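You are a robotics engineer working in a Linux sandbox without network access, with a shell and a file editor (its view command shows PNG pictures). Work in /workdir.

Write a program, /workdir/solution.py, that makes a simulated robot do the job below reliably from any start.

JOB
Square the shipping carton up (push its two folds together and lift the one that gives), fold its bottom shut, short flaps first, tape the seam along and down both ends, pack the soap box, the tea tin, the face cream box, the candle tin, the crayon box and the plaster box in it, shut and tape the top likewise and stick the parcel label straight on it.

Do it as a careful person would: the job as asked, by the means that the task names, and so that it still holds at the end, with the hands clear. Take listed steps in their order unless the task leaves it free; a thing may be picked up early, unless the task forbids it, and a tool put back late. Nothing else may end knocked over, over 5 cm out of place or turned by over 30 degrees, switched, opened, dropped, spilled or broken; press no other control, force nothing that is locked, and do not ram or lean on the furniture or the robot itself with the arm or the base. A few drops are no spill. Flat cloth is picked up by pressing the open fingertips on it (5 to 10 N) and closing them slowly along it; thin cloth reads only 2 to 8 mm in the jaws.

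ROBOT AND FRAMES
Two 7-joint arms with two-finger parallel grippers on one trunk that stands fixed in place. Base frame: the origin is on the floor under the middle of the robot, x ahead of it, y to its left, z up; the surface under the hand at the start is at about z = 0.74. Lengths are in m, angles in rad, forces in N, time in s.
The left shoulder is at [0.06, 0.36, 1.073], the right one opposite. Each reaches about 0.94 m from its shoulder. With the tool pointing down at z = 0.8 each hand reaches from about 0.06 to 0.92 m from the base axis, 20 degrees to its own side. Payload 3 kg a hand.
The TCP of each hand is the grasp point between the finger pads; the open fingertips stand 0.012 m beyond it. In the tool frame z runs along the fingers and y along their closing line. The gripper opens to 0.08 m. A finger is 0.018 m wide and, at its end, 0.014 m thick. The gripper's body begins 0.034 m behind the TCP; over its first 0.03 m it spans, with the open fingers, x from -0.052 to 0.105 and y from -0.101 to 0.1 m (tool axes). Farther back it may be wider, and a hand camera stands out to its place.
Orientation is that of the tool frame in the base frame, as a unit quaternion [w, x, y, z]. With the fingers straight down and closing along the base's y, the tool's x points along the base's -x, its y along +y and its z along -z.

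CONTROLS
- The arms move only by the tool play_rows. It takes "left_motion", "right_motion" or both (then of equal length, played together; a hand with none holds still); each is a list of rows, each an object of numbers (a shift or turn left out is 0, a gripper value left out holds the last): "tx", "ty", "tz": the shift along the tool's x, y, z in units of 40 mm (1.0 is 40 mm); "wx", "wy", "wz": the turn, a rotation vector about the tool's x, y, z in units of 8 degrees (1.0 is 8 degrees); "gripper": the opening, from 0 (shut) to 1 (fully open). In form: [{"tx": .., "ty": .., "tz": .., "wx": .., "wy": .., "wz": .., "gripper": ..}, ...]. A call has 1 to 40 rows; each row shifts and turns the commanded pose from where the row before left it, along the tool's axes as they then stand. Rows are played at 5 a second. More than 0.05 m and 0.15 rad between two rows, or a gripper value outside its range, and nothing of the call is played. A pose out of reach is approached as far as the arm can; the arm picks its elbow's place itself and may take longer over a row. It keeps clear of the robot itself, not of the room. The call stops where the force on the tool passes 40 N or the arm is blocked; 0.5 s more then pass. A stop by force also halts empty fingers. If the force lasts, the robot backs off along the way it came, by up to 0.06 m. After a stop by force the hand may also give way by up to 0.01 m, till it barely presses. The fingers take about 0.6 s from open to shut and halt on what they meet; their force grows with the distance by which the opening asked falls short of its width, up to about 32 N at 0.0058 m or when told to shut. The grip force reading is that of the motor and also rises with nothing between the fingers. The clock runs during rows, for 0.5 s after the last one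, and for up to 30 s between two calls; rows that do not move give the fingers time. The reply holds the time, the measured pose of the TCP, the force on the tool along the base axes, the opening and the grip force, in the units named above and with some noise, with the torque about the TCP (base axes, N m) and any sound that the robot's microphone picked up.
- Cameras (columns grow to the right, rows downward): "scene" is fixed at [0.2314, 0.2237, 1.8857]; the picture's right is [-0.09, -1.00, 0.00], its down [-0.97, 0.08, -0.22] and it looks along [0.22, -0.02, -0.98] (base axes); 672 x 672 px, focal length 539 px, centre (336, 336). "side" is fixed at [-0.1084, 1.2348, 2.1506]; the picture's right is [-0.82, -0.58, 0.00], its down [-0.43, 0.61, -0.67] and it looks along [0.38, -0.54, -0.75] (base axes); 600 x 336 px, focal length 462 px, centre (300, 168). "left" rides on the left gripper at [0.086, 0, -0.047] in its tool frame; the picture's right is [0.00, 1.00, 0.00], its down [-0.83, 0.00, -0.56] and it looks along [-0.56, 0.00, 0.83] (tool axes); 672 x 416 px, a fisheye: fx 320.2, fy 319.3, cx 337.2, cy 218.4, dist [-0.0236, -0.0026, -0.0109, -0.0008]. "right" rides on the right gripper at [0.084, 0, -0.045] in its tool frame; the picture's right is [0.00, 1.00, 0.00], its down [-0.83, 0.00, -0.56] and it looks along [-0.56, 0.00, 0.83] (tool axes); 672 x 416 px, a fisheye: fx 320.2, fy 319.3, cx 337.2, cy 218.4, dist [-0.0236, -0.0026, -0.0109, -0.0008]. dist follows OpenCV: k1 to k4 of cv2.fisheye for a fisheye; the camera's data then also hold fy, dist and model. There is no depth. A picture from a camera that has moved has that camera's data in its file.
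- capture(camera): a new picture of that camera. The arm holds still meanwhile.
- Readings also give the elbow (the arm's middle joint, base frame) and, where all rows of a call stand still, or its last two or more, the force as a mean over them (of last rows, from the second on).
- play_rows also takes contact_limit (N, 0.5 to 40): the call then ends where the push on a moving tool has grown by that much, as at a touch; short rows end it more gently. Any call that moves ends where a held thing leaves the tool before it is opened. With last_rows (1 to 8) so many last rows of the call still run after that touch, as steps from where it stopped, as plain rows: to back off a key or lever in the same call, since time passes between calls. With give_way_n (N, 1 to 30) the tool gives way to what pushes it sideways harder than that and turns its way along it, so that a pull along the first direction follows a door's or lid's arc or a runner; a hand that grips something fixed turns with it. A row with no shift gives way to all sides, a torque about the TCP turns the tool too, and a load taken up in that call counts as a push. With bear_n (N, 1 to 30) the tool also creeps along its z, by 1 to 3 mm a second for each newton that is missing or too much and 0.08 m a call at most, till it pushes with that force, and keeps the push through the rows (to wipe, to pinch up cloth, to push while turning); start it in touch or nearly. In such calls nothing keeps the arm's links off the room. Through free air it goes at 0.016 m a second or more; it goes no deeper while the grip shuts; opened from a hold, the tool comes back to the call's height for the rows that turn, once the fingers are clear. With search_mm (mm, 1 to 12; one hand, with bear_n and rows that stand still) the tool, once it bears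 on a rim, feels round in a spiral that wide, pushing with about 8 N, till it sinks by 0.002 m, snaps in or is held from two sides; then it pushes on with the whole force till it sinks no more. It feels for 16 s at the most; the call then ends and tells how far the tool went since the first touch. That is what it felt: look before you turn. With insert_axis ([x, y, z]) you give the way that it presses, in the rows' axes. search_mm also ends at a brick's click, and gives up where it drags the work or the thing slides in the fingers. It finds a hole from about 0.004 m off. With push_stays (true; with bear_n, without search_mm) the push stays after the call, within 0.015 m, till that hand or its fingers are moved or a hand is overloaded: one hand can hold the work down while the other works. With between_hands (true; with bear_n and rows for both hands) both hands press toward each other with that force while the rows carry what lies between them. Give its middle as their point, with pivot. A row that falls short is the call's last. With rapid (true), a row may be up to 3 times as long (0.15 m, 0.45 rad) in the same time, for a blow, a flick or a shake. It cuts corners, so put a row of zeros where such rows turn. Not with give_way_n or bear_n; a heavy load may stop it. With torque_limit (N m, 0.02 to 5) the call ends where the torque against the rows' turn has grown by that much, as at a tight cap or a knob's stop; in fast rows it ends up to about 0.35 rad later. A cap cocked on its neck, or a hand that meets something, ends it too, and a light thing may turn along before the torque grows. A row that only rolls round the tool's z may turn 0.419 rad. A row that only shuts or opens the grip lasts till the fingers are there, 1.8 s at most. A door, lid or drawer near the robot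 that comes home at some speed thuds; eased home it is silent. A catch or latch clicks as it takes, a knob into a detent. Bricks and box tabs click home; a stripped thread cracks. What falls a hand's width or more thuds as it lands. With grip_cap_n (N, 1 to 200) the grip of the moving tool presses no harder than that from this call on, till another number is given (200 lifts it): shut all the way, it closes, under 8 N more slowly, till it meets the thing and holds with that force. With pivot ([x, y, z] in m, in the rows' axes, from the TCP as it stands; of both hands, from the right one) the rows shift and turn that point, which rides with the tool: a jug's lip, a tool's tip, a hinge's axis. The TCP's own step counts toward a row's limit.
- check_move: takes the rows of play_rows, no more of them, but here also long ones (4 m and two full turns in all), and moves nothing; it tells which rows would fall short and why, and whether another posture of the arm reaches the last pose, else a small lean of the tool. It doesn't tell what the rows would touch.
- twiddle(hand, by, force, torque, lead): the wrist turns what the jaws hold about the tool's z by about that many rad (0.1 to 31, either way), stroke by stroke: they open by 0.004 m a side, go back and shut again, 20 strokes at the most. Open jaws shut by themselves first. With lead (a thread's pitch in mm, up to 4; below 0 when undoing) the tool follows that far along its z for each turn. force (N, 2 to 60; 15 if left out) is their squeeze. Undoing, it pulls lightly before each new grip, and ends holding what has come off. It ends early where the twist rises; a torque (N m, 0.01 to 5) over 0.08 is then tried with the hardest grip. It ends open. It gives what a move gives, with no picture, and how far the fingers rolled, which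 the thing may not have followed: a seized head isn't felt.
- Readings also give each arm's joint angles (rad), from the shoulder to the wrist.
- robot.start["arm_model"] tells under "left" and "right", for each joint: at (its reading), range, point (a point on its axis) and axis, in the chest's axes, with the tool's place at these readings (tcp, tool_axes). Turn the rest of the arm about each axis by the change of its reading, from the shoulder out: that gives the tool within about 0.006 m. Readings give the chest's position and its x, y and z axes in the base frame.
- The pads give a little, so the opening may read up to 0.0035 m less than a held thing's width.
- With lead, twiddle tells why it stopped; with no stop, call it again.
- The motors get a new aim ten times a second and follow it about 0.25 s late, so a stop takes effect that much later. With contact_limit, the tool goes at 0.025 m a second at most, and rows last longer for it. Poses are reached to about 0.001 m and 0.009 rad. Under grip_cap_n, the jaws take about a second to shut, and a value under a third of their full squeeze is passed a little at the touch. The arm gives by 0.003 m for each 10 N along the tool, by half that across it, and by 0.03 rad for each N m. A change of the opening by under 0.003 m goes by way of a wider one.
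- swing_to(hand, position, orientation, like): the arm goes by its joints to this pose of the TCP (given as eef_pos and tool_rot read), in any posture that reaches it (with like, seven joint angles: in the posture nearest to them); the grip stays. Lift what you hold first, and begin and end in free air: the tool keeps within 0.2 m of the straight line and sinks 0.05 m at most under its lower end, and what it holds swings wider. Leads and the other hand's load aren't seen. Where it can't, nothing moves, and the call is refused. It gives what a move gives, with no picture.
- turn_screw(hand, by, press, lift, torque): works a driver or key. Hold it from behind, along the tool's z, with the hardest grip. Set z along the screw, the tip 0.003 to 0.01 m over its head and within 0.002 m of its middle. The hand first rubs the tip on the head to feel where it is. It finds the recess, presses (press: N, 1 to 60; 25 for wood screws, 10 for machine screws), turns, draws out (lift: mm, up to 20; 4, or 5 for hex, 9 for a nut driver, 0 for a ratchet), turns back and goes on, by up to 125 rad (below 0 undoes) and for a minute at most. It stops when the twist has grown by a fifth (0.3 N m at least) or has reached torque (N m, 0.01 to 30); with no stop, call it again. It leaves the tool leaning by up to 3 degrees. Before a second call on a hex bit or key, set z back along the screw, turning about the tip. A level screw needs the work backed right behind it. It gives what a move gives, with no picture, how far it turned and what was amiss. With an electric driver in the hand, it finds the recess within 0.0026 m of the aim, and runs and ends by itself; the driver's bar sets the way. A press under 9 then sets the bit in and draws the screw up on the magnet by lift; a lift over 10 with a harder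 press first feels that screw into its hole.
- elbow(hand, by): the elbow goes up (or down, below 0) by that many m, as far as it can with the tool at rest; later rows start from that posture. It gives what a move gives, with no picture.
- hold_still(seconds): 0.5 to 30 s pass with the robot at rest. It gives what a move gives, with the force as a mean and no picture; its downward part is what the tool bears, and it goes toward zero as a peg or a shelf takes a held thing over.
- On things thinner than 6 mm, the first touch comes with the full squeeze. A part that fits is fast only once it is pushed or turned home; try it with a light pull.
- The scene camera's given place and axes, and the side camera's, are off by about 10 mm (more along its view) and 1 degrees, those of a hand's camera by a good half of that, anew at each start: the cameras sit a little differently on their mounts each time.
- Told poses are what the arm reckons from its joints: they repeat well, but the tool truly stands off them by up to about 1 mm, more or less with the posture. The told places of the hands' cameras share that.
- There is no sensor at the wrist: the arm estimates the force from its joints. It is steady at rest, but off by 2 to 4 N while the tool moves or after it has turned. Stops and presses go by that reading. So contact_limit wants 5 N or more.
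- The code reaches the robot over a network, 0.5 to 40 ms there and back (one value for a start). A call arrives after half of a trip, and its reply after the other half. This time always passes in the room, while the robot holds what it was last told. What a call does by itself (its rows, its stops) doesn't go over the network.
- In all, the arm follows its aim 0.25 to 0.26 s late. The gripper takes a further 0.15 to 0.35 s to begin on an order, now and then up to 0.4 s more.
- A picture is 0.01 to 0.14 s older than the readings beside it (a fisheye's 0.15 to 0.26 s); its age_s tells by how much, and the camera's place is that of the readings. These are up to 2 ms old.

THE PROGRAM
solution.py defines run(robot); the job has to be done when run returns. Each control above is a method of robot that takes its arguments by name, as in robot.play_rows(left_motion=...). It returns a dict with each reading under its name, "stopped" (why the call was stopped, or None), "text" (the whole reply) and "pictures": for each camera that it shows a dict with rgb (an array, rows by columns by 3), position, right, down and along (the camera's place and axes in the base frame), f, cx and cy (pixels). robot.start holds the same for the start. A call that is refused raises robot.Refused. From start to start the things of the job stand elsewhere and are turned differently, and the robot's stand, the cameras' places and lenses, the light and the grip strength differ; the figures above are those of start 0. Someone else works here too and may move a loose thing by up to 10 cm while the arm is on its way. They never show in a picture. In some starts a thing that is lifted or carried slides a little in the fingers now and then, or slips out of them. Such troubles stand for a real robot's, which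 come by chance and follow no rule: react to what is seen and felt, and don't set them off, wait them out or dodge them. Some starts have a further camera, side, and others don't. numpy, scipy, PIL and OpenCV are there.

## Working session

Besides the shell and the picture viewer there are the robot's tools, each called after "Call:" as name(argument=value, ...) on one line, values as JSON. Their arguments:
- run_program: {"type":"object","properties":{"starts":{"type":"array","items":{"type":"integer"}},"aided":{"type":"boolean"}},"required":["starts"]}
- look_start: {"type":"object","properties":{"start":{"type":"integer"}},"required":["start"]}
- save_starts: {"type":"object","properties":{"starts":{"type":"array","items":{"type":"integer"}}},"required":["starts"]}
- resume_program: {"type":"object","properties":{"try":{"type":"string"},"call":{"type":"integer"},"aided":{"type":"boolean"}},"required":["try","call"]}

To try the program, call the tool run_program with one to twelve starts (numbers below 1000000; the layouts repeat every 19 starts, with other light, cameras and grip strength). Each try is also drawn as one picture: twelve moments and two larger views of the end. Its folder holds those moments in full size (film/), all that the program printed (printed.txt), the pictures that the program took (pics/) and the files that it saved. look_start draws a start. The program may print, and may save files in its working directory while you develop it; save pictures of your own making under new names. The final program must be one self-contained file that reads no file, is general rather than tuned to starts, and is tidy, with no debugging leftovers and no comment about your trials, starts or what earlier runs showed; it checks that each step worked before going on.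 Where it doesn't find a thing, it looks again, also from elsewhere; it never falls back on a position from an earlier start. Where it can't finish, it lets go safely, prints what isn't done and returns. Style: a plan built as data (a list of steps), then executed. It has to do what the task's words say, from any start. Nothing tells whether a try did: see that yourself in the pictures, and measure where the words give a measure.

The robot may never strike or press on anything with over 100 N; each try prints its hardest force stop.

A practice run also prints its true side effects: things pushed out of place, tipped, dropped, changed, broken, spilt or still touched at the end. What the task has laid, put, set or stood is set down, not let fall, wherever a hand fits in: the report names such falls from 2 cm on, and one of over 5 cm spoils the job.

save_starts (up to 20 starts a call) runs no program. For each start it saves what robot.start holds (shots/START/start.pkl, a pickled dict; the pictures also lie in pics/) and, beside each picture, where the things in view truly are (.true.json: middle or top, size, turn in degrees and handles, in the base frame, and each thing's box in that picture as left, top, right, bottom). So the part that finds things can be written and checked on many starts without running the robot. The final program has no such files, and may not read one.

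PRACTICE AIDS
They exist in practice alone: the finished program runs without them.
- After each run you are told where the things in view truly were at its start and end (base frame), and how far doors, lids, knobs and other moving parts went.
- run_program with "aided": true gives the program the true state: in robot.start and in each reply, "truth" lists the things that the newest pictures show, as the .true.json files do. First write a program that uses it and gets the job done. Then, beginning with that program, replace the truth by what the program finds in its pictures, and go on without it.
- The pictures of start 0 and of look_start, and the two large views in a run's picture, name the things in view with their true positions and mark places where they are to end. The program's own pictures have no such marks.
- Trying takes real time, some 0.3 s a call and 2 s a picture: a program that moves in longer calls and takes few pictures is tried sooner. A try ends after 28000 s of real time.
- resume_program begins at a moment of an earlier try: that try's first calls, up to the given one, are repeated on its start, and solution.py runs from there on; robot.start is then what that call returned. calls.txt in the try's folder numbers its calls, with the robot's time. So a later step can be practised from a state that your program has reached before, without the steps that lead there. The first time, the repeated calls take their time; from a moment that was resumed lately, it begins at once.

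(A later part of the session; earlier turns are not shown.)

```bash
cd /workdir && cat src/c_view.py src/d_find.py
```

```text
# ---------------------------------------------------------------------------- sight

# Colours as log(red / green) and log(blue / green), less the same for the table's wood.
COLOURS = {"wood": (0, 0), "grey": (-0.23, 0.37), "yellow": (-0.05, -0.62), "green": (-0.9, -0.03),
           "pink": (0.15, 0.48), "purple": (0.1, 0.95), "orange": (0.3, -0.5), "blue": (-0.7, 0.75)}


class View:
    """One picture of a hand's fisheye camera."""

    def __init__(self, picture, hand, robot_balls):
        self.hand, self.lens = hand, picture
        self.told = self.frame = pose(picture["position"]) @ axes(vec(*picture["along"]), vec(*picture["right"]))
        self.centre, self.focal = vec(picture["cx"], picture["cy"]), vec(picture["f"], picture["fy"])
        self.light = np.log(picture["rgb"].astype("f4") + 8)
        rows, columns = self.light.shape[:2]
        pixels = np.stack(np.meshgrid(np.arange(2, columns, 4), np.arange(2, rows, 4)), -1)
        rays, clear = self.rays(pixels), norm(pixels - self.centre, axis=-1) < 330
        for ball in robot_balls:
            way = ball[:3] - self.eye
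            if norm(way) > ball[3] + 0.02:
                clear &= rays @ way < math.sqrt(way @ way - ball[3] ** 2)
        clear[[0, -1]] = False
        self.clear = cv2.resize(clear.astype("f4"), (columns, rows), interpolation=cv2.INTER_NEAREST)
        smooth = cv2.GaussianBlur(self.light, (0, 0), 0.9)
        self.slopes = [cv2.Sobel(smooth, -1, 1 - k, k) / 8 for k in (0, 1)]
        self.masks = {}

    @property
    def eye(self):
        return self.frame[:3, 3]

    def correct(self, mount, wood):
        """Allows for how the camera sits on its mount, and sorts the pixels by colour."""
        self.frame = self.told @ mount
        light = cv2.GaussianBlur(self.light, (0, 0), 0.8) - wood
        tint, shade = light[..., ::2] - light[..., 1:2], light.mean(-1)
        nearest = np.argmin([((tint - colour) ** 2).sum(-1) for colour in COLOURS.values()], axis=0)
        masks = {name: nearest == k for k, name in enumerate(COLOURS)}
        sample = (self.clear > 0) & (masks["wood"] | (masks["wood"].mean() < 0.03))
        shade -= np.median(shade[sample])
        masks["white"], masks["dark"] = masks["grey"] & (shade > 0.15), masks["grey"] & (shade <= 0.15)
        self.masks = {name: mask.astype("f4") for name, mask in masks.items()}
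        return self

    def bent(self, angle):
        return 1 + sum(k * angle ** (2 * n + 2) for n, k in enumerate(self.lens["dist"]))

    def pixels(self, points):
        local = (points - self.eye) @ self.frame[:3, :3]
        aside = norm(local[..., :2], axis=-1, keepdims=True) + 1e-12
        angle = np.minimum(np.arctan2(aside, local[..., 2:]), 1.4)
        return self.centre + self.focal * local[..., :2] / aside * angle * self.bent(angle)

    def rays(self, pixels):
        aside = (pixels - self.centre) / self.focal + 1e-9
        angle = seen = norm(aside, axis=-1, keepdims=True)
        for _ in range(6):
            angle = np.minimum(seen / self.bent(angle), 1.4)
        return np.concatenate([aside / seen * np.sin(angle), np.cos(angle)], -1) @ self.frame[:3, :3].T

    def sees(self, points, solids=()):
        seen = sample(self.clear, self.pixels(points)) > 0.9
        for solid in solids:
            seen &= ~solid.hides(self.eye, points)
        return seen

    def edge(self, pixels, normals):
        """From 0 to 1, how clearly an edge with the row's normal runs through each pixel."""
        right, down = (sample(slope, pixels) for slope in self.slopes)
        a, b = normals.T[:, :, None, None]
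        step = np.maximum(norm(a * right + b * down, axis=-1) - 2 * norm(b * right - a * down, axis=-1), 0)
        return step / (step + 0.04)

    def across(self, pieces):
        """Where the pieces of an edge lie in the picture, and their normals there."""
        ends = self.pixels(pieces)
        return ends.mean(1), unit(ends[:, 1] - ends[:, 0])[:, ::-1] * (-1, 1)

    def along(self, pieces):
        """How clearly an edge runs along each piece, within a pixel."""
        if not len(pieces):
            return []
        pixels, normals = self.across(pieces)
        return self.edge(pixels[:, None] + normals[:, None] * [[-1], [0], [1]], normals).max(1)


def sample(image, pixels):
    grid = np.float32(pixels if pixels.ndim == 3 else pixels[None])
    return cv2.remap(image, grid, None, cv2.INTER_LINEAR).reshape(pixels.shape[:-1] + image.shape[2:])


def oblong(x0, y0, x1, y1, z=0.0):
    return np.array([(x0, y0, z), (x1, y0, z), (x1, y1, z), (x0, y1, z)], float)


def disc(centre, radius):
    return centre + radius * np.array([(cos(a), sin(a), 0) for a in range(0, 360, 10)])


def line(a, b, step=0.005):
    """A straight edge, cut into short pieces."""
    points = np.linspace(a, b, math.ceil(norm(np.subtract(a, b)) / step - 1e-6) + 1)
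    return np.stack([points[:-1], points[1:]], 1)


def outline(corners, step=0.005):
    return np.concatenate([line(a, b, step) for a, b in zip(corners, np.roll(corners, -1, 0))])


def fit(views, model, values, spans, rounds=(1, 0.35, 0.12, 0.04)):
    """Lays a model's edges on the pictures' edges; returns the values and how well they lie.

    model(*values) gives the pieces of its edges and the solids that may hide them.
    """
    values, spans = vec(*values), vec(*spans)
    ticks = np.linspace(-1, 1, {1: 41, 2: 21, 3: 13, 4: 7}[len(values)])
    grid, middle, quality = np.array(list(itertools.product(ticks, repeat=len(values)))), 60, 0.0
    for share in rounds:
        pieces, solids = model(*values)
        nudged = [model(*(values + nudge))[0].mean(1) for nudge in np.diag(spans * share / 100)]
        score, count = np.zeros(len(grid)), 0
        for view in views:
            seen = view.sees(pieces.mean(1), solids)
            if not seen.any():
                continue
            pixels, normals = view.pixels(pieces[seen].mean(1)), view.across(pieces[seen])[1]
            rates = np.array([100 * ((view.pixels(n[seen]) - pixels) * normals).sum(1) for n in nudged])
            reach = np.abs(rates).sum(0) + 1e-6
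            offsets = reach[:, None, None] * np.linspace(-1, 1, 2 * middle + 1)[:, None]
            edges = view.edge(pixels[:, None] + normals[:, None] * offsets, normals)
            edges = maximum_filter1d(edges, 2 * (middle // len(ticks) // 2) + 1, axis=1)
            index = np.rint(middle * (1 + grid @ rates / reach)).astype(int)
            score += edges[np.arange(len(edges)), index].sum(1)
            count += len(edges)
        if count:
            values, quality = values + grid[score.argmax()] * spans * share, score.max() / count
    return values, quality


def quality_of(fitted):
    return fitted[1]


def fit_frame(views, frame, pieces, solids=(), reach=0.012, angle=5):
    """fit for a rigid thing that may have slid and turned on the table."""
    def model(x, y, yaw):
        placed = level(x, y, frame[2, 3], yaw)
        return apply(placed, pieces), [Box(placed @ s.frame, -s.half, s.half) for s in solids]

    (x, y, yaw), quality = fit(views, model, (*frame[:2, 3], yaw_of(frame)), (reach, reach, angle))
    return level(x, y, frame[2, 3], yaw), quality


class TopView:
    """The pictures laid onto a level plane."""

    def __init__(self, views, z, low=(0.1, -0.75), high=(1.1, 0.85), cell=0.004):
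        self.views, self.z, self.cell = views, z, cell
        self.xs, self.ys = (np.arange(a, b, cell) for a, b in zip(low, high))
        self.points = np.stack(np.broadcast_arrays(self.xs, self.ys[:, None], z), -1)
        self.pixels = [view.pixels(self.points) for view in views]
        self.weights = [(sample(view.clear, pixels) > 0.9) / norm(self.points - view.eye, axis=-1) ** 6
                        for view, pixels in zip(views, self.pixels)]

    def blend(self, layers):
        return np.float32(sum(w * layer for w, layer in zip(self.weights, layers)) / (sum(self.weights) + 1e-9))

    def colour(self, name):
        return self.blend(sample(view.masks[name], pixels) for view, pixels in zip(self.views, self.pixels))

    def strokes(self):
        """The edges, as the cosine and sine of twice their normals' angle."""
        layers = []
        for view, pixels in zip(self.views, self.pixels):
            shade = cv2.GaussianBlur(sample(view.light.mean(-1), pixels), (0, 0), 0.7)
            slope = (cv2.Sobel(shade, -1, 1, 0) + 1j * cv2.Sobel(shade, -1, 0, 1)) / 8
            layers.append(slope ** 2 / (np.abs(slope) ** 2 + 0.02 ** 2))
        parts = [self.blend(part(layer) for layer in layers) for part in (np.real, np.imag)]
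        return [part - cv2.GaussianBlur(part, (0, 0), 5) for part in parts]

    def search(self, layers, kernels, yaws):
        """The frame at which kernels(yaw) agree best with the layers, and how well."""
        best = (None, -np.inf)
        for yaw in yaws:
            score = sum(cv2.filter2D(layer, -1, kernel, borderType=cv2.BORDER_CONSTANT)
                        for layer, kernel in zip(layers, kernels(yaw)))
            row, column = np.unravel_index(score.argmax(), score.shape)
            if score[row, column] > best[1]:
                best = level(self.xs[column], self.ys[row], self.z, yaw), score[row, column]
        return best

    def find_patches(self, patches, yaws):
        """Searches for a pattern of (colour, weight, polygon); it scores each colour's share."""
        size = int(max(norm(shape[:, :2], axis=1).max() for _, _, shape in patches) / self.cell) + 2
        names = sorted({name for name, _, _ in patches})

        def kernels(yaw):
            drawn = {name: np.zeros((2 * size + 1,) * 2, "f4") for name in names}
            for name, weight, shape in patches:
                corners = np.int32(16 * (apply(turn(Z, yaw), shape)[:, :2] / self.cell + size))
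                patch = cv2.fillPoly(np.zeros_like(drawn[name]), [corners], 1, shift=4)
                drawn[name] += weight * patch / patch.sum()
            return drawn.values()

        return self.search([self.colour(name) for name in names], kernels, yaws)

    def find_edges(self, pieces, yaws):
        size = int(norm(pieces[..., :2], axis=-1).max() / self.cell) + 3

        def kernels(yaw):
            turned = apply(turn(Z, yaw), pieces)
            columns, rows = np.rint(turned.mean(1)[:, :2] / self.cell + size).astype(int).T
            along = unit(turned[:, 1] - turned[:, 0])
            drawn = np.zeros((2 * size + 1,) * 2, "c8")
            drawn[rows, columns] = -(along[:, 0] + 1j * along[:, 1]) ** 2 / len(pieces)
            return [cv2.GaussianBlur(part.copy(), (0, 0), 0.6) for part in (drawn.real, drawn.imag)]

        return self.search(self.strokes(), kernels, yaws)


def wood_colour(views):
    light = np.concatenate([view.light[view.clear > 0][::7] for view in views])
    warmth = light[:, 0] - light[:, 2]
    return np.median(light[warmth > np.percentile(warmth, 85) - 0.2], axis=0)


def camera_mounts(views):
    """How each hand's camera sits off its told place: rays to the same spot have to meet."""
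    top, spots = TopView(views, TABLE + 0.04, (0.2, -0.65), (1.05, 0.8), 0.0012), []
    for view, pixels in zip(views, top.pixels):
        shade = cv2.normalize(np.exp(view.light.mean(-1) / 2), None, 0, 255, cv2.NORM_MINMAX)
        clear = sample(cv2.erode(view.clear, np.ones((13, 13))), pixels)
        keys, looks = cv2.SIFT_create(1500, contrastThreshold=0.02).detectAndCompute(
            np.uint8(sample(shade, pixels)), np.uint8(clear))
        points = sample(np.float32(top.points), np.array([key.pt for key in keys]) - 0.25)
        spots.append((unit(points - view.eye) @ view.frame[:3, :3], looks))
    pairs = np.unique([(i, j, *spots[i][0][best.queryIdx], *spots[j][0][best.trainIdx])
                       for i, j in itertools.combinations(range(len(views)), 2)
                       for best, second in cv2.BFMatcher().knnMatch(spots[i][1], spots[j][1], k=2)
                       if best.distance < 0.72 * second.distance], axis=0)

    def mounts(values):
        return {hand: pose(v[:3], Rotation.from_rotvec(v[3:]).as_matrix())
                for hand, v in zip(HANDS, values.reshape(2, 6))}

    def meeting(values, pairs):
        """By how many pixels each pair of rays miss each other, and at what height."""
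        mount = mounts(values)
        frames = np.array([view.told @ mount[view.hand] for view in views])
        one, two = frames[pairs[:, :2].astype(int).T]
        a = np.einsum("nij,nj->ni", one[:, :3, :3], pairs[:, 2:5])
        b = np.einsum("nij,nj->ni", two[:, :3, :3], pairs[:, 5:])
        base, normal = two[:, :3, 3] - one[:, :3, 3], np.cross(a, b)
        far_a, far_b = ((np.cross(base, ray) * normal).sum(1) / (normal ** 2).sum(1) for ray in (b, a))
        miss = views[0].focal[0] * (base * unit(normal)).sum(1) / np.hypot(far_a, far_b)
        return miss, one[:, 2, 3] + far_a * a[:, 2]

    values, usual = np.zeros(12), np.tile([0.006] * 3 + [0.008] * 3, 2)
    miss, height = meeting(values, pairs)
    pairs = pairs[(np.abs(miss) < 20) & (height > TABLE - 0.06) & (height < TABLE + 0.3)]
    if len(pairs) < 60:
        raise Trouble("the pictures show too little to set the hands' cameras by")
    for leeway in (4, 1, 0.4):
        values = least_squares(lambda v: np.r_[meeting(v, pairs)[0], 0.4 * v / usual], values,
                               loss="cauchy", f_scale=leeway, x_scale=usual).x
    return mounts(values)


def around(frame, reach):
    return {"low": frame[:2, 3] - reach, "high": frame[:2, 3] + reach}


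def table_area(table):
    return {"low": apply(table, (-0.03, -TABLE_WIDTH, 0))[:2], "high": apply(table, (TABLE_DEPTH, 0.02, 0))[:2]}


def find_table(top):
    """The frame at the table's near left corner."""
    wood = top.colour("wood")

    def rise(profile):
        return np.convolve(profile, [1] * 8 + [-1] * 8, "same")

    ahead = rise(wood[np.abs(top.ys) < 0.4].mean(0))[top.xs < 0.6]
    aside = rise(wood[:, np.abs(top.xs - 0.6) < 0.15].mean(1))
    sides = np.interp(top.ys - TABLE_WIDTH, top.ys, aside) - aside
    return shift(top.xs[ahead.argmax()], top.ys[np.where(top.ys > 0.35, sides, 0).argmax()], TABLE)


def find_tray(views, places):
    middle = pose(np.mean([place[:3, 3] for place in places], axis=0))
    inner, outer = oblong(-0.16, -0.095, 0.16, 0.095), oblong(-0.18, -0.115, 0.18, 0.115)
    frame, _ = TopView(views, TRAY_FLOOR, **around(middle, 0.22)).find_patches(
        [("wood", -3, inner), ("wood", 2, outer), ("grey", 0.5, inner), *((item.colour, 4, inner) for item in ITEMS)],
        range(0, 180, 4))
    return frame


def find_leaflet(top):
    """The middle of the leaflet's foot, with x pointing under it."""
    frame, score = top.find_patches([("grey", 1, oblong(0, -0.21, 0.02, 0.21)),
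                                     ("white", 0.5, oblong(0, -0.21, 0.15, 0.21)),
                                     ("wood", 1, oblong(-0.02, -0.21, 0, 0.21))], range(-30, 31, 2))
    return frame if score > 1.5 else None


GUN_EDGES = np.concatenate([outline(disc(ROLL, ROLL_RADIUS)), outline(disc(ROLL, CORE_RADIUS)),
                            *(line((-0.06, y, z), (0.055, y, z), 0.003)
                              for y in (-0.011, 0.011) for z in (-0.017, 0.017)),
                            line((-0.06, -0.011, 0.017), (-0.06, 0.011, 0.017), 0.002)])
GUN_SOLIDS = [Box(pose(), (-0.06, -0.011, -0.017), (0.06, 0.011, 0.017)),
              Box(pose(ROLL), (-0.04, -0.04, -0.048), (0.04, 0.04, 0))]


def find_gun(views, **area):
    top = TopView(views, GUN_HEIGHT + 0.02, **area)
    frame, score = top.find_patches([("blue", 1, disc(ROLL, CORE_RADIUS)), ("orange", 2, disc(ROLL, ROLL_RADIUS)),
                                     ("orange", -1, disc(ROLL, CORE_RADIUS)),
                                     ("blue", 1, oblong(-0.06, -0.011, 0.06, 0.011))], range(0, 360, 4))
    if score < 1.6:
        return None
    frame[2, 3] = GUN_HEIGHT
    return fit_frame(views, frame, GUN_EDGES, GUN_SOLIDS)[0]


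def find_label(views, z=FEEDER_TOP, raised=0.0, **area):
    """The label's middle, with x along it and pointing away from the robot.  Its near end may be raised."""
    a, b = LABEL_LENGTH / 2, LABEL_WIDTH / 2
    paper, surroundings = oblong(-a, -b, a, b), oblong(-a - 0.014, -b - 0.014, a + 0.014, b + 0.014)
    feeder = [("dark", 0.5, oblong(-0.03, y, 0.08, y + 0.016)) for y in (-0.058, 0.042) if z == FEEDER_TOP]
    colour, least = ("white", 1.2) if feeder else ("grey", 0.35)
    frame, score = TopView(views, z, **area).find_patches(
        [(colour, 2, paper), (colour, -1.7, surroundings), *feeder], range(-90, 90, 6))
    edges = outline(paper, 0.003)
    edges[..., 2] = np.interp(edges[..., 0], (-a, -0.03, 0.03), (2 * raised, raised, 0))
    frame, quality = fit_frame(views, frame, edges, reach=0.008 + raised / 2)
    return frame if score > least and quality > 0.3 else None


def flat_edges():
    """The flat carton from above, in the frame of the long wall that lies on the table."""
    left, joint, right = -LENGTH / 2, WIDTH - LENGTH / 2, WIDTH + LENGTH / 2
    pieces = []
    for flaps, a, b, z in ((SHORT, left, joint, 0.007), (LONG, joint, right, FLAT_TOP)):
        crease = HEIGHT / 2 + flaps.height
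        edge = crease + flaps.length
        pieces += [line((a, y, z), (b, y, FLAT_TOP)) for y in (-edge, -crease, crease, edge)]
        pieces += [line((a, -edge, z), (a, edge, z)), line((b, -edge, FLAT_TOP), (b, edge, FLAT_TOP))]
    return np.concatenate(pieces)


def find_flat(views, **area):
    frame = TopView(views, TABLE + 0.011, cell=0.003, **area).find_edges(flat_edges(), range(0, 360, 2))[0]
    frame[2, 3] = TABLE
    frame, quality = fit_frame(views, frame, flat_edges(), reach=0.008, angle=2.5)
    return frame if quality > 0.2 else None


def flap_edges(panel, step, crease, end):
    """A flap's two sides and, if asked for, its crease and its free end."""
    frame, half, length = panel
    faces = [oblong(-half, 0, half, length, z) for z in ((-CARD / 2, CARD / 2) if step < 0.02 else (0,))]
    return np.concatenate([apply(frame @ turn(X, 90), line(corners[k - 1], corners[k], step))
                           for corners in faces for k, shows in enumerate((True, crease, True, end)) if shows])


def carton_edges(carton, step):
    """The flaps' outlines and the walls' corners; a crease shows only once it is bent."""
    panels = list(carton.panels())
    flaps = zip(panels[1::3] + panels[2::3], [*carton.upper, *carton.lower], [carton.taped] * 4 + [False] * 4)
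    return np.concatenate([flap_edges(panel, step, abs(angle) > 15, not taped) for panel, angle, taped in flaps]
                          + [apply(frame, line((x, 0, 0), (x, 0, length), step))
                             for frame, half, length in panels[::3] for x in (-half, half)])


def fit_carton(views, carton, spans, step, rounds):
    def moved(x, y, yaw, skew=carton.skew):
        frame = pose(carton.frame[:3, 3] + (x, y, 0), turn(Z, yaw)[:3, :3] @ carton.frame[:3, :3])
        return carton._replace(frame=frame, skew=skew)

    def model(*values):
        return carton_edges(moved(*values), step), moved(*values).boxes()

    values, quality = fit(views, model, (0, 0, 0, carton.skew)[:len(spans)], spans, rounds)
    return moved(*values), quality


def fit_flaps(views, carton):
    """The angle of each upper flap at which most of its outline shows."""
    upper = list(carton.upper)

    def support(k, angle):
        trial = carton._replace(upper=upper[:k] + [angle] + upper[k + 1:])
        pieces = flap_edges(list(trial.panels())[3 * k + 1], 0.008, False, angle < 88 or not carton.taped)
        edges = np.concatenate([view.along(pieces[view.sees(pieces.mean(1), trial.boxes())]) for view in views])
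        return (edges.sum() + 4) / (len(edges) + 20) - min(abs(angle - carton.upper[k]) / 200, 0.17)

    for k in (2, 3, 0, 1):
        if k < 2 and min(upper[2:]) > 70:
            return carton._replace(upper=(90,) * 4)
        upper[k] = max(range(-90, 91, 2), key=lambda angle: support(k, angle))
    return carton._replace(upper=upper, taped=False)


def search_carton(views, guess):
    """The carton within 0.12 m of the guess, and how well it fits."""
    offsets = itertools.product(sweep(-0.1, 0.1, 0.05), repeat=2)
    rough = [fit_carton(views, guess._replace(frame=shift(*by) @ guess.frame), (0.03, 0.03, 12), 0.025, (1,))
             for by in offsets]
    carton, _ = max((fit_carton(views, start, (0.012, 0.012, 4, 8), 0.012, (1, 0.4))
                     for start, _ in sorted(rough, key=quality_of)[-3:]), key=quality_of)
    if carton.frame[2, 2] > 0.5:
        carton = fit_flaps(views, carton)
    return fit_carton(views, carton, (0.004, 0.004, 1.5, 2), 0.008, (1, 0.35, 0.12))


def find_carton(views, *guesses):
    return max((None, 0.33), *(search_carton(views, guess) for guess in guesses), key=quality_of)[0]


def tape_contrast(views, carton, x, z, outward):
    """How much warmer in colour a spot of the carton's middle line is, on both sides of it, than the card."""
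    points = apply(carton.frame, [(x, y, z) for y in (-0.006, 0.006, -0.065, -0.055, 0.055, 0.065)])
    warmths = [sample(cv2.blur(view.light, (3, 3)), view.pixels(points)) @ (2, -1, -1) for view in views
               if view.sees(points).all() and unit(view.eye - points[0]) @ carton.frame[:3, :3] @ outward > 0.1]
    return max((min(warmth[:2]) - np.median(warmth[2:]) for warmth in warmths), default=np.nan)


def untaped(views, carton):
    """The names of the parts of the upper seam that are seen to be bare."""
    end = LENGTH / 2 + CARD
    parts = {"seam": [(x, CARD / 2, Z) for x in sweep(-0.11, 0.11, 0.02)],
             "near end": [(-end, z, -X) for z in sweep(-0.01, -0.026, 0.004)],
             "far end": [(end, z, X) for z in sweep(-0.01, -0.026, 0.004)]}
    return [name for name, spots in parts.items()
            if sum(tape_contrast(views, carton, *spot) < 0.15 for spot in spots) > 1]


def item_edges(item):
    a, b, height = vec(*item.size) * (0.5, 0.5, 1)
    if item.shape == "lying tin":
        return np.concatenate([outline(apply(turn(X, 90), disc(vec(0, a, z), a))) for z in (-b, b)])
    foot = disc(vec(0, 0, 0), a) if item.shape == "tin" else oblong(-a, -b, a, b)
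    uprights = [line(corner, corner + height * Z) for corner in foot if item.shape == "box"]
    return np.concatenate([outline(foot), outline(foot + height * Z), *uprights])


def fit_item(item, views, place, reach=0.01):
    half = vec(*item.size) / 2
    core = half * {"box": 1, "tin": (0.8, 0.8, 1), "lying tin": (0.8, 1, 0.8)}[item.shape]
    place, quality = fit_frame(views, place, item_edges(item), [Box(shift(z=half[2]), -core, core)], reach, 10)
    return item._replace(place=place), quality


def find_item(restings, views, **area):
    """The item in its place: on the patch of its colour, and on the side, that its edges fit best."""
    fits = [(None, 0.4)]
    for item in restings:
        length, width, height = item.size
        top = TopView(views, TRAY_FLOOR + height / 2, cell=0.002, **area)
        mask = cv2.morphologyEx(np.uint8(top.colour(item.colour) > 0.5), cv2.MORPH_CLOSE, np.ones((3, 3)))
        for contour in cv2.findContours(mask, cv2.RETR_EXTERNAL, cv2.CHAIN_APPROX_SIMPLE)[0]:
            hull = cv2.moments(cv2.convexHull(contour))
            if 0.45 * length * width < hull["m00"] * top.cell ** 2 < 3.5 * math.prod(sorted(item.size)[1:]):
                x, y = area["low"] + vec(hull["m10"], hull["m01"]) / hull["m00"] * top.cell
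                fits += [fit_item(item, views, level(x, y, TRAY_FLOOR, yaw)) for yaw in range(0, item.turns().step, 18)]
    return max(fits, key=quality_of)[0]


def share_inside(item, views, carton):
    """How much of the item's colour shows inside the carton, as a share of the item's top."""
    top = TopView(views, FLOOR + item.size[2], cell=0.002, **around(carton.frame, 0.16))
    inside = (np.abs(apply(inv(carton.frame), top.points)[..., :2]) < (LENGTH / 2, WIDTH / 2)).all(-1)
    return top.colour(item.colour)[inside].sum() * top.cell ** 2 / (item.size[0] * item.size[1])
```

```bash
cd /workdir && cat src/e_room.py src/f_eyes.py src/g_poses.py
```

```text
def furniture(table):
    """The table, the robot's stand, the rack at the table's right end and the shelf over its far side."""
    return {"table": [Box(table, (0, 0.6, -0.1), (0.8, -TABLE_WIDTH, 0))],
            "stand": [Box(pose(), (-0.2, -0.05, 0.7), (-0.11, 0.05, 2)), Box(pose(), (-0.3, -0.5, 0), (0.17, 0.5, TABLE))],
            "rack": [Box(table, (-1, -TABLE_WIDTH, -0.7), (0.8, -2, 1.3))],
            "shelf": [Box(table, (0.58, 1, 0.56), (1, -2, 0.9))]}


def tray_boxes(tray):
    return [Box(shift(z=TABLE - tray[2, 3]) @ tray, (-0.162, -0.097, 0), (0.162, 0.097, 0.016))]


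def leaflet_boxes(leaflet):
    return [Box(leaflet @ turn(Y, 20), (0, -0.215, 0), (0.18, 0.215, 0.283))]


def gun_boxes(gun):
    return [Box(gun, (-0.06, -0.012, -0.029), (0.08, 0.012, 0.018)),
            Drum(gun, (0.076, -0.028, -0.029), (0.184, 0.08, 0.029)),
            Box(gun, (0.17, -0.046, -0.029), (0.248, 0, 0.029))]


def feeder_boxes(label):
    return [Box(label, (-0.034, -0.06, TABLE - FEEDER_TOP), (0.085, 0.06, 0)),
            Box(label, (-LABEL_LENGTH / 2, -LABEL_WIDTH / 2, -0.003), (0, LABEL_WIDTH / 2, 0.001))]


class Eyes:
    """Takes pictures with the hands' cameras."""

    def __init__(self, rig):
        self.rig, self.mounts, self.wood = rig, None, None

    def take(self, hands=HANDS):
        rig = self.rig
        rig.wait()
        balls = np.concatenate([rig.arms[h].balls(rig.joints(h), hand_balls(rig.opening(h)))[0] for h in HANDS])
        return [View(rig.robot.capture(camera=hand)["pictures"][hand], hand, balls) for hand in hands]

    def corrected(self, views):
        return [view.correct(self.mounts[view.hand], self.wood) for view in views]

    def calibrate(self, views):
        self.mounts, self.wood = camera_mounts(views), wood_colour(views)
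        return self.corrected(views)

    def snap(self, *hands):
        return self.corrected(self.take(hands or HANDS))


# ---------------------------------------------------------------------------- the hands' poses
# Each is given in the frame of the thing worked on; side is -1 or 1 along the axis in question.


def fingertip(point, facing, x=0.0, y=0.0):
    """The pose that has the spot (x, y) of the plane through the fingertips' ends at point."""
    return pose(point) @ facing @ shift(-x, -y, -TIP)


def drag_pose(hand, flat):
    """In the base frame: a hand with its fingertips on the flat carton.

    It leans to its own side and, to spare the elbow, away from a shoulder that is near.
    """
    own = own_side(hand)
    point = apply(flat, (-0.035, 0, 0.011) if hand == "left" else (0.175, 0, FLAT_TOP))
    outward = np.interp(point[0], (0.40, 0.52), (20, 0)) * (hand == "left")
    facing = turn(Y, outward) @ turn(X, -15 * own) @ axes(-Z, own * Y)
    return fingertip(point, facing, x=FINGER_WIDTH / 2, y=own * FINGER)


def stop_pose(press):
    """The left hand, with the edges of its fingertips against the lower layer of the left fold."""
    return fingertip((press - LENGTH / 2, 0, 0.0028), turn(Y, -10) @ DOWN, x=-FINGER_WIDTH / 2)


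def drift(angle):
    """How far the left hand's body has shifted the carton, once the left wall has risen against it."""
    return np.interp(angle, (55, 90), (0, 0.021))


def raise_pose(angle, under=None, press=None):
    """The right hand, when the short walls stand at angle.

    The outer finger pushes and lifts the right fold, with its tip this far under the crease;
    the inner fingertip bears on the top once that is over 0.0104.
    """
    if under is None:
        under = np.interp(angle, (20, 80, 92), (0.007, 0.0104, 0.0135))
    if press is None:
        press = np.interp(angle, (2, 8, 20, 40, 88, 100), (0.004, 0.011, 0.009, 0.005, 0.005, 0.002))
    beyond = max(CARD * sin(angle) - 0.001, 0) * (under > CARD) - under * min(cos(angle), 0) / sin(angle)
    point = (LENGTH / 2 + drift(angle) + WIDTH * cos(angle) + beyond - press, 0, CARD + WIDTH * sin(angle) - under)
    return fingertip(point, turn(Y, 10) @ axes(-Z, -Y), y=-OPEN / 2)


def squeeze_pose(side, half, swing):
    """Open fingertips on a wall; both hands swing about the x axis to tumble the carton."""
    facing = turn(X, swing) @ turn(Y, 40 * side) @ axes(-Z, side * X)
    return fingertip(side * half * X, facing, x=-FINGER_WIDTH / 2)


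def flap_point(flaps, side, angle, radius, outside=0.0):
    """A point on the middle line of a flap that is folded inward by angle."""
    out = side * flaps.out
    return (out * (flaps.hinge - radius * sin(angle) + outside * cos(angle))
            + Z * (flaps.height + radius * cos(angle) + outside * sin(angle)))


def nudge_point(flaps, side, angle, radius):
    """Where the tip of an upright finger is that holds a flap at angle from outside."""
    if angle >= 0:
        return flap_point(flaps, side, angle, radius, CARD / 2)
    return flap_point(flaps, side, angle, flaps.length, CARD / 2) - (flaps.length - radius) * Z


def bend_pose(hand, flaps, side, angle, inward):
    """An open hand whose inner finger folds a flap inward, or draws it outward.

    At a short flap it leans to its own side, and turns its camera clear of the long flap there.
    """
    own = own_side(hand)
    facing = turn(X, -18 * own) @ turn(Z, -8 * own * side) @ axes(-Z, own * Y) if flaps is SHORT else DOWN
    if inward:
        point = nudge_point(flaps, side, angle, np.interp(angle, (0, 60, 90, 135), (0.058, 0.04, 0.032, 0.036)))
        finger = OPEN / 2 + np.interp(angle, (85, 100), (FINGER, 0))
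    else:
        point, finger = flap_point(flaps, side, angle, 0.055, -CARD / 2), OPEN / 2
    return fingertip(point + 0.045 * X * (flaps is LONG), facing, y=-side * math.copysign(finger, facing[:3, 1] @ flaps.out))


def pin_pose():
    """The left hand, leaning away, with a finger on the end of each short flap."""
    return fingertip((0, -0.01, -0.002), turn(X, -35) @ axes(-Z, -Y), x=-FINGER_WIDTH / 2)


def push_pose(angle):
    """The shut right hand, leaning, on the edge and at last on the face of the right long flap."""
    lower = -0.005 if angle <= 45 else 0.0145
    return fingertip(flap_point(LONG, -1, angle, 0.079 - lower, CARD / 2) + 0.078 * X,
                     turn(X, 45 - 0.6 * min(angle, 0)) @ axes(-Z, X), y=lower) @ turn(Z, 30)


def hold_pose(angle):
    """The open left hand folds the left long flap with one finger, and ends with one on each flap."""
    finger = np.interp(angle, (75, 90), (0.03, 0.03 + FINGER / 2))
    radius = np.interp(angle, (0, 60), (0.062, 0.05))
    along, lean = (np.interp(angle, (30, 80), ends) for ends in ((-0.04, -0.052), (18, 0)))
    return fingertip(nudge_point(LONG, 1, angle, radius) + along * X, turn(Y, lean) @ DOWN, -FINGER_WIDTH / 2, finger)


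def brace_pose():
    """The left hand, leaning away, on the far flap beside the tape's track."""
    return fingertip((0, 0.072, CARD / 2), turn(X, -40) @ axes(-Z, Y), x=FINGER_WIDTH / 2)


GUN_GRIP = shift(0.04, 0, -0.015) @ DOWN
GUN_SHAPE = np.array(beads((-0.045, 0, 0), (0.06, 0, 0), 0.02) + beads((0.18, -0.01, 0), ROLLER, 0.026)
                     + [(*point, 0.028) for point in disc(ROLL * (1, 1, 0), 0.03)[::6]])
GUN_STRAIGHT = placed(inv(GUN_GRIP), GUN_SHAPE)
GUN_SAGGING = np.concatenate([GUN_STRAIGHT, placed(turn(Y, 28), GUN_STRAIGHT)])


def gun_pose(x, z, lean, wring=0):
    """The right hand when the gun's roller is at (x, 0, z) and it leans toward -x, the way it runs.

    Wringing the hand further than the gun can follow presses the roller on a wall.
    """
    return shift(x, 0, z) @ turn(Y, -lean) @ axes(-Y, -Z) @ pose(-ROLLER) @ GUN_GRIP @ turn(Z, -wring)


def gun_track(*stations):
    return np.array([gun_pose(*station) for station in stations])


# Swinging the gun's side against the right wall undoes any sag in the fingers.
GUN_STRAIGHTEN = np.array([shift(y=-WIDTH / 2 - CARD - 0.029 - gap) @ gun_pose(x, z, -12) @ turn(Y, -swing)
                           for gap, x, z, swing in ((0.015, 0.08, 0.03, 36), (0.015, 0.08, -0.025, 36),
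                                                    (0.008, 0.08, -0.025, 4), (0.002, 0.08, -0.025, 0),
                                                    (0.012, 0.08, -0.025, 0), (0.012, 0.155, -0.025, 0))])
TAPE_APPROACH = gun_track((0.155, -0.028, -20), (0.142, -0.053, -34))
TAPE_CLIMB = gun_track((0.134, -0.053, -35, -6), (0.134, -0.015, -30, -7), (0.134, -0.002, -12, -6),
                       (0.132, 0.009, 0, -2), (0.126, 0.017, 0), (0.115, 0.018, 0))
TAPE_TOUCH = gun_pose(0.115, 0.0137, 0)
TAPE_FAR_HALF = gun_track((0.10, 0.0105, -2), (0.08, 0.0105, -8), (0.05, 0.0105, -17), (0.02, 0.0105, -25))
TAPE_NEAR_HALF = gun_track(*((0.02 - 0.147 * k, 0.010, 72 * k - 25) for k in sweep(0.08, 1, 0.08)))
TAPE_DESCENT = gun_track((-0.139, 0.004, 49), (-0.142, -0.008, 53), (-0.138, -0.016, 55, 1), (-0.135, -0.022, 55, 4),
                         (-0.135, -0.036, 55, 9), (-0.135, -0.056, 55, 13))
TAPE_CUT = gun_track((-0.135, -0.056, 45, 13), (-0.138, -0.053, 37, 13), (-0.140, -0.050, 32, 13))
TAPE_CUT_HARDER = gun_track((-0.137, -0.050, 27, 15), (-0.133, -0.054, 22, 15), (-0.128, -0.060, 22, 15))
TAPE_LEAVE = gun_track((-0.16, -0.05, 32, 9), (-0.165, 0.04, 22, 6))
TAPE_TRACK = np.concatenate([GUN_STRAIGHTEN, TAPE_APPROACH, TAPE_CLIMB, TAPE_FAR_HALF, TAPE_NEAR_HALF,
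                             TAPE_DESCENT, TAPE_CUT, TAPE_LEAVE])


def scoop_pose(x, z, opening=0.0):
    """The right hand at the label's near end, with the tip of its lower finger's pad at (x, 0, z)."""
    return fingertip((x, 0, z), turn(Y, 50) @ axes(X, Y), y=-opening / 2)


# The lower finger lifts the label's end, so that the jaws shut clear of the feeder's lip.
LABEL_JAWS, LABEL_RAISED = 0.03, 0.016
LABEL_SCOOP = np.array([scoop_pose(x, z, LABEL_JAWS) for x, z in (
    (-0.09, 0.05), (-0.09, -0.011), (-0.051, -0.012), (-0.046, 0.004), (-0.11, 0.07), (-0.11, 0.13))])
LABEL_PINCH, LABEL_PLACE = scoop_pose(-0.038, 0.003), shift(0, -0.043, CARD / 2)


def look_pose(target, bearing, slope, distance):
    """The hand whose camera faces along bearing and slope, and has the target above its fingers."""
    facing = turn(Z, bearing) @ turn(Y, slope - 64) @ DOWN
    eye = target - distance * vec(cos(bearing) * cos(slope), sin(bearing) * cos(slope), -sin(slope))
    return pose(eye) @ facing @ shift(-0.085, 0, 0.046)


def item_pose(item, x, z, lean=0):
    """The left hand over an item's line in the carton: x and lean toward its end, z above the floor.

    The hand fills the carton's length, so it keeps near the middle, and is pitched so that its
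    camera clears the left wall.
    """
    across, pitch = (0.030, 26) if item.side > 0 else (-0.029, -3)
    return (shift(x * item.row, across, FLOOR - UPRIGHT_RIM + z) @ turn(Y, -lean * item.row)
            @ turn(X, pitch) @ axes(-Z, Y))
```

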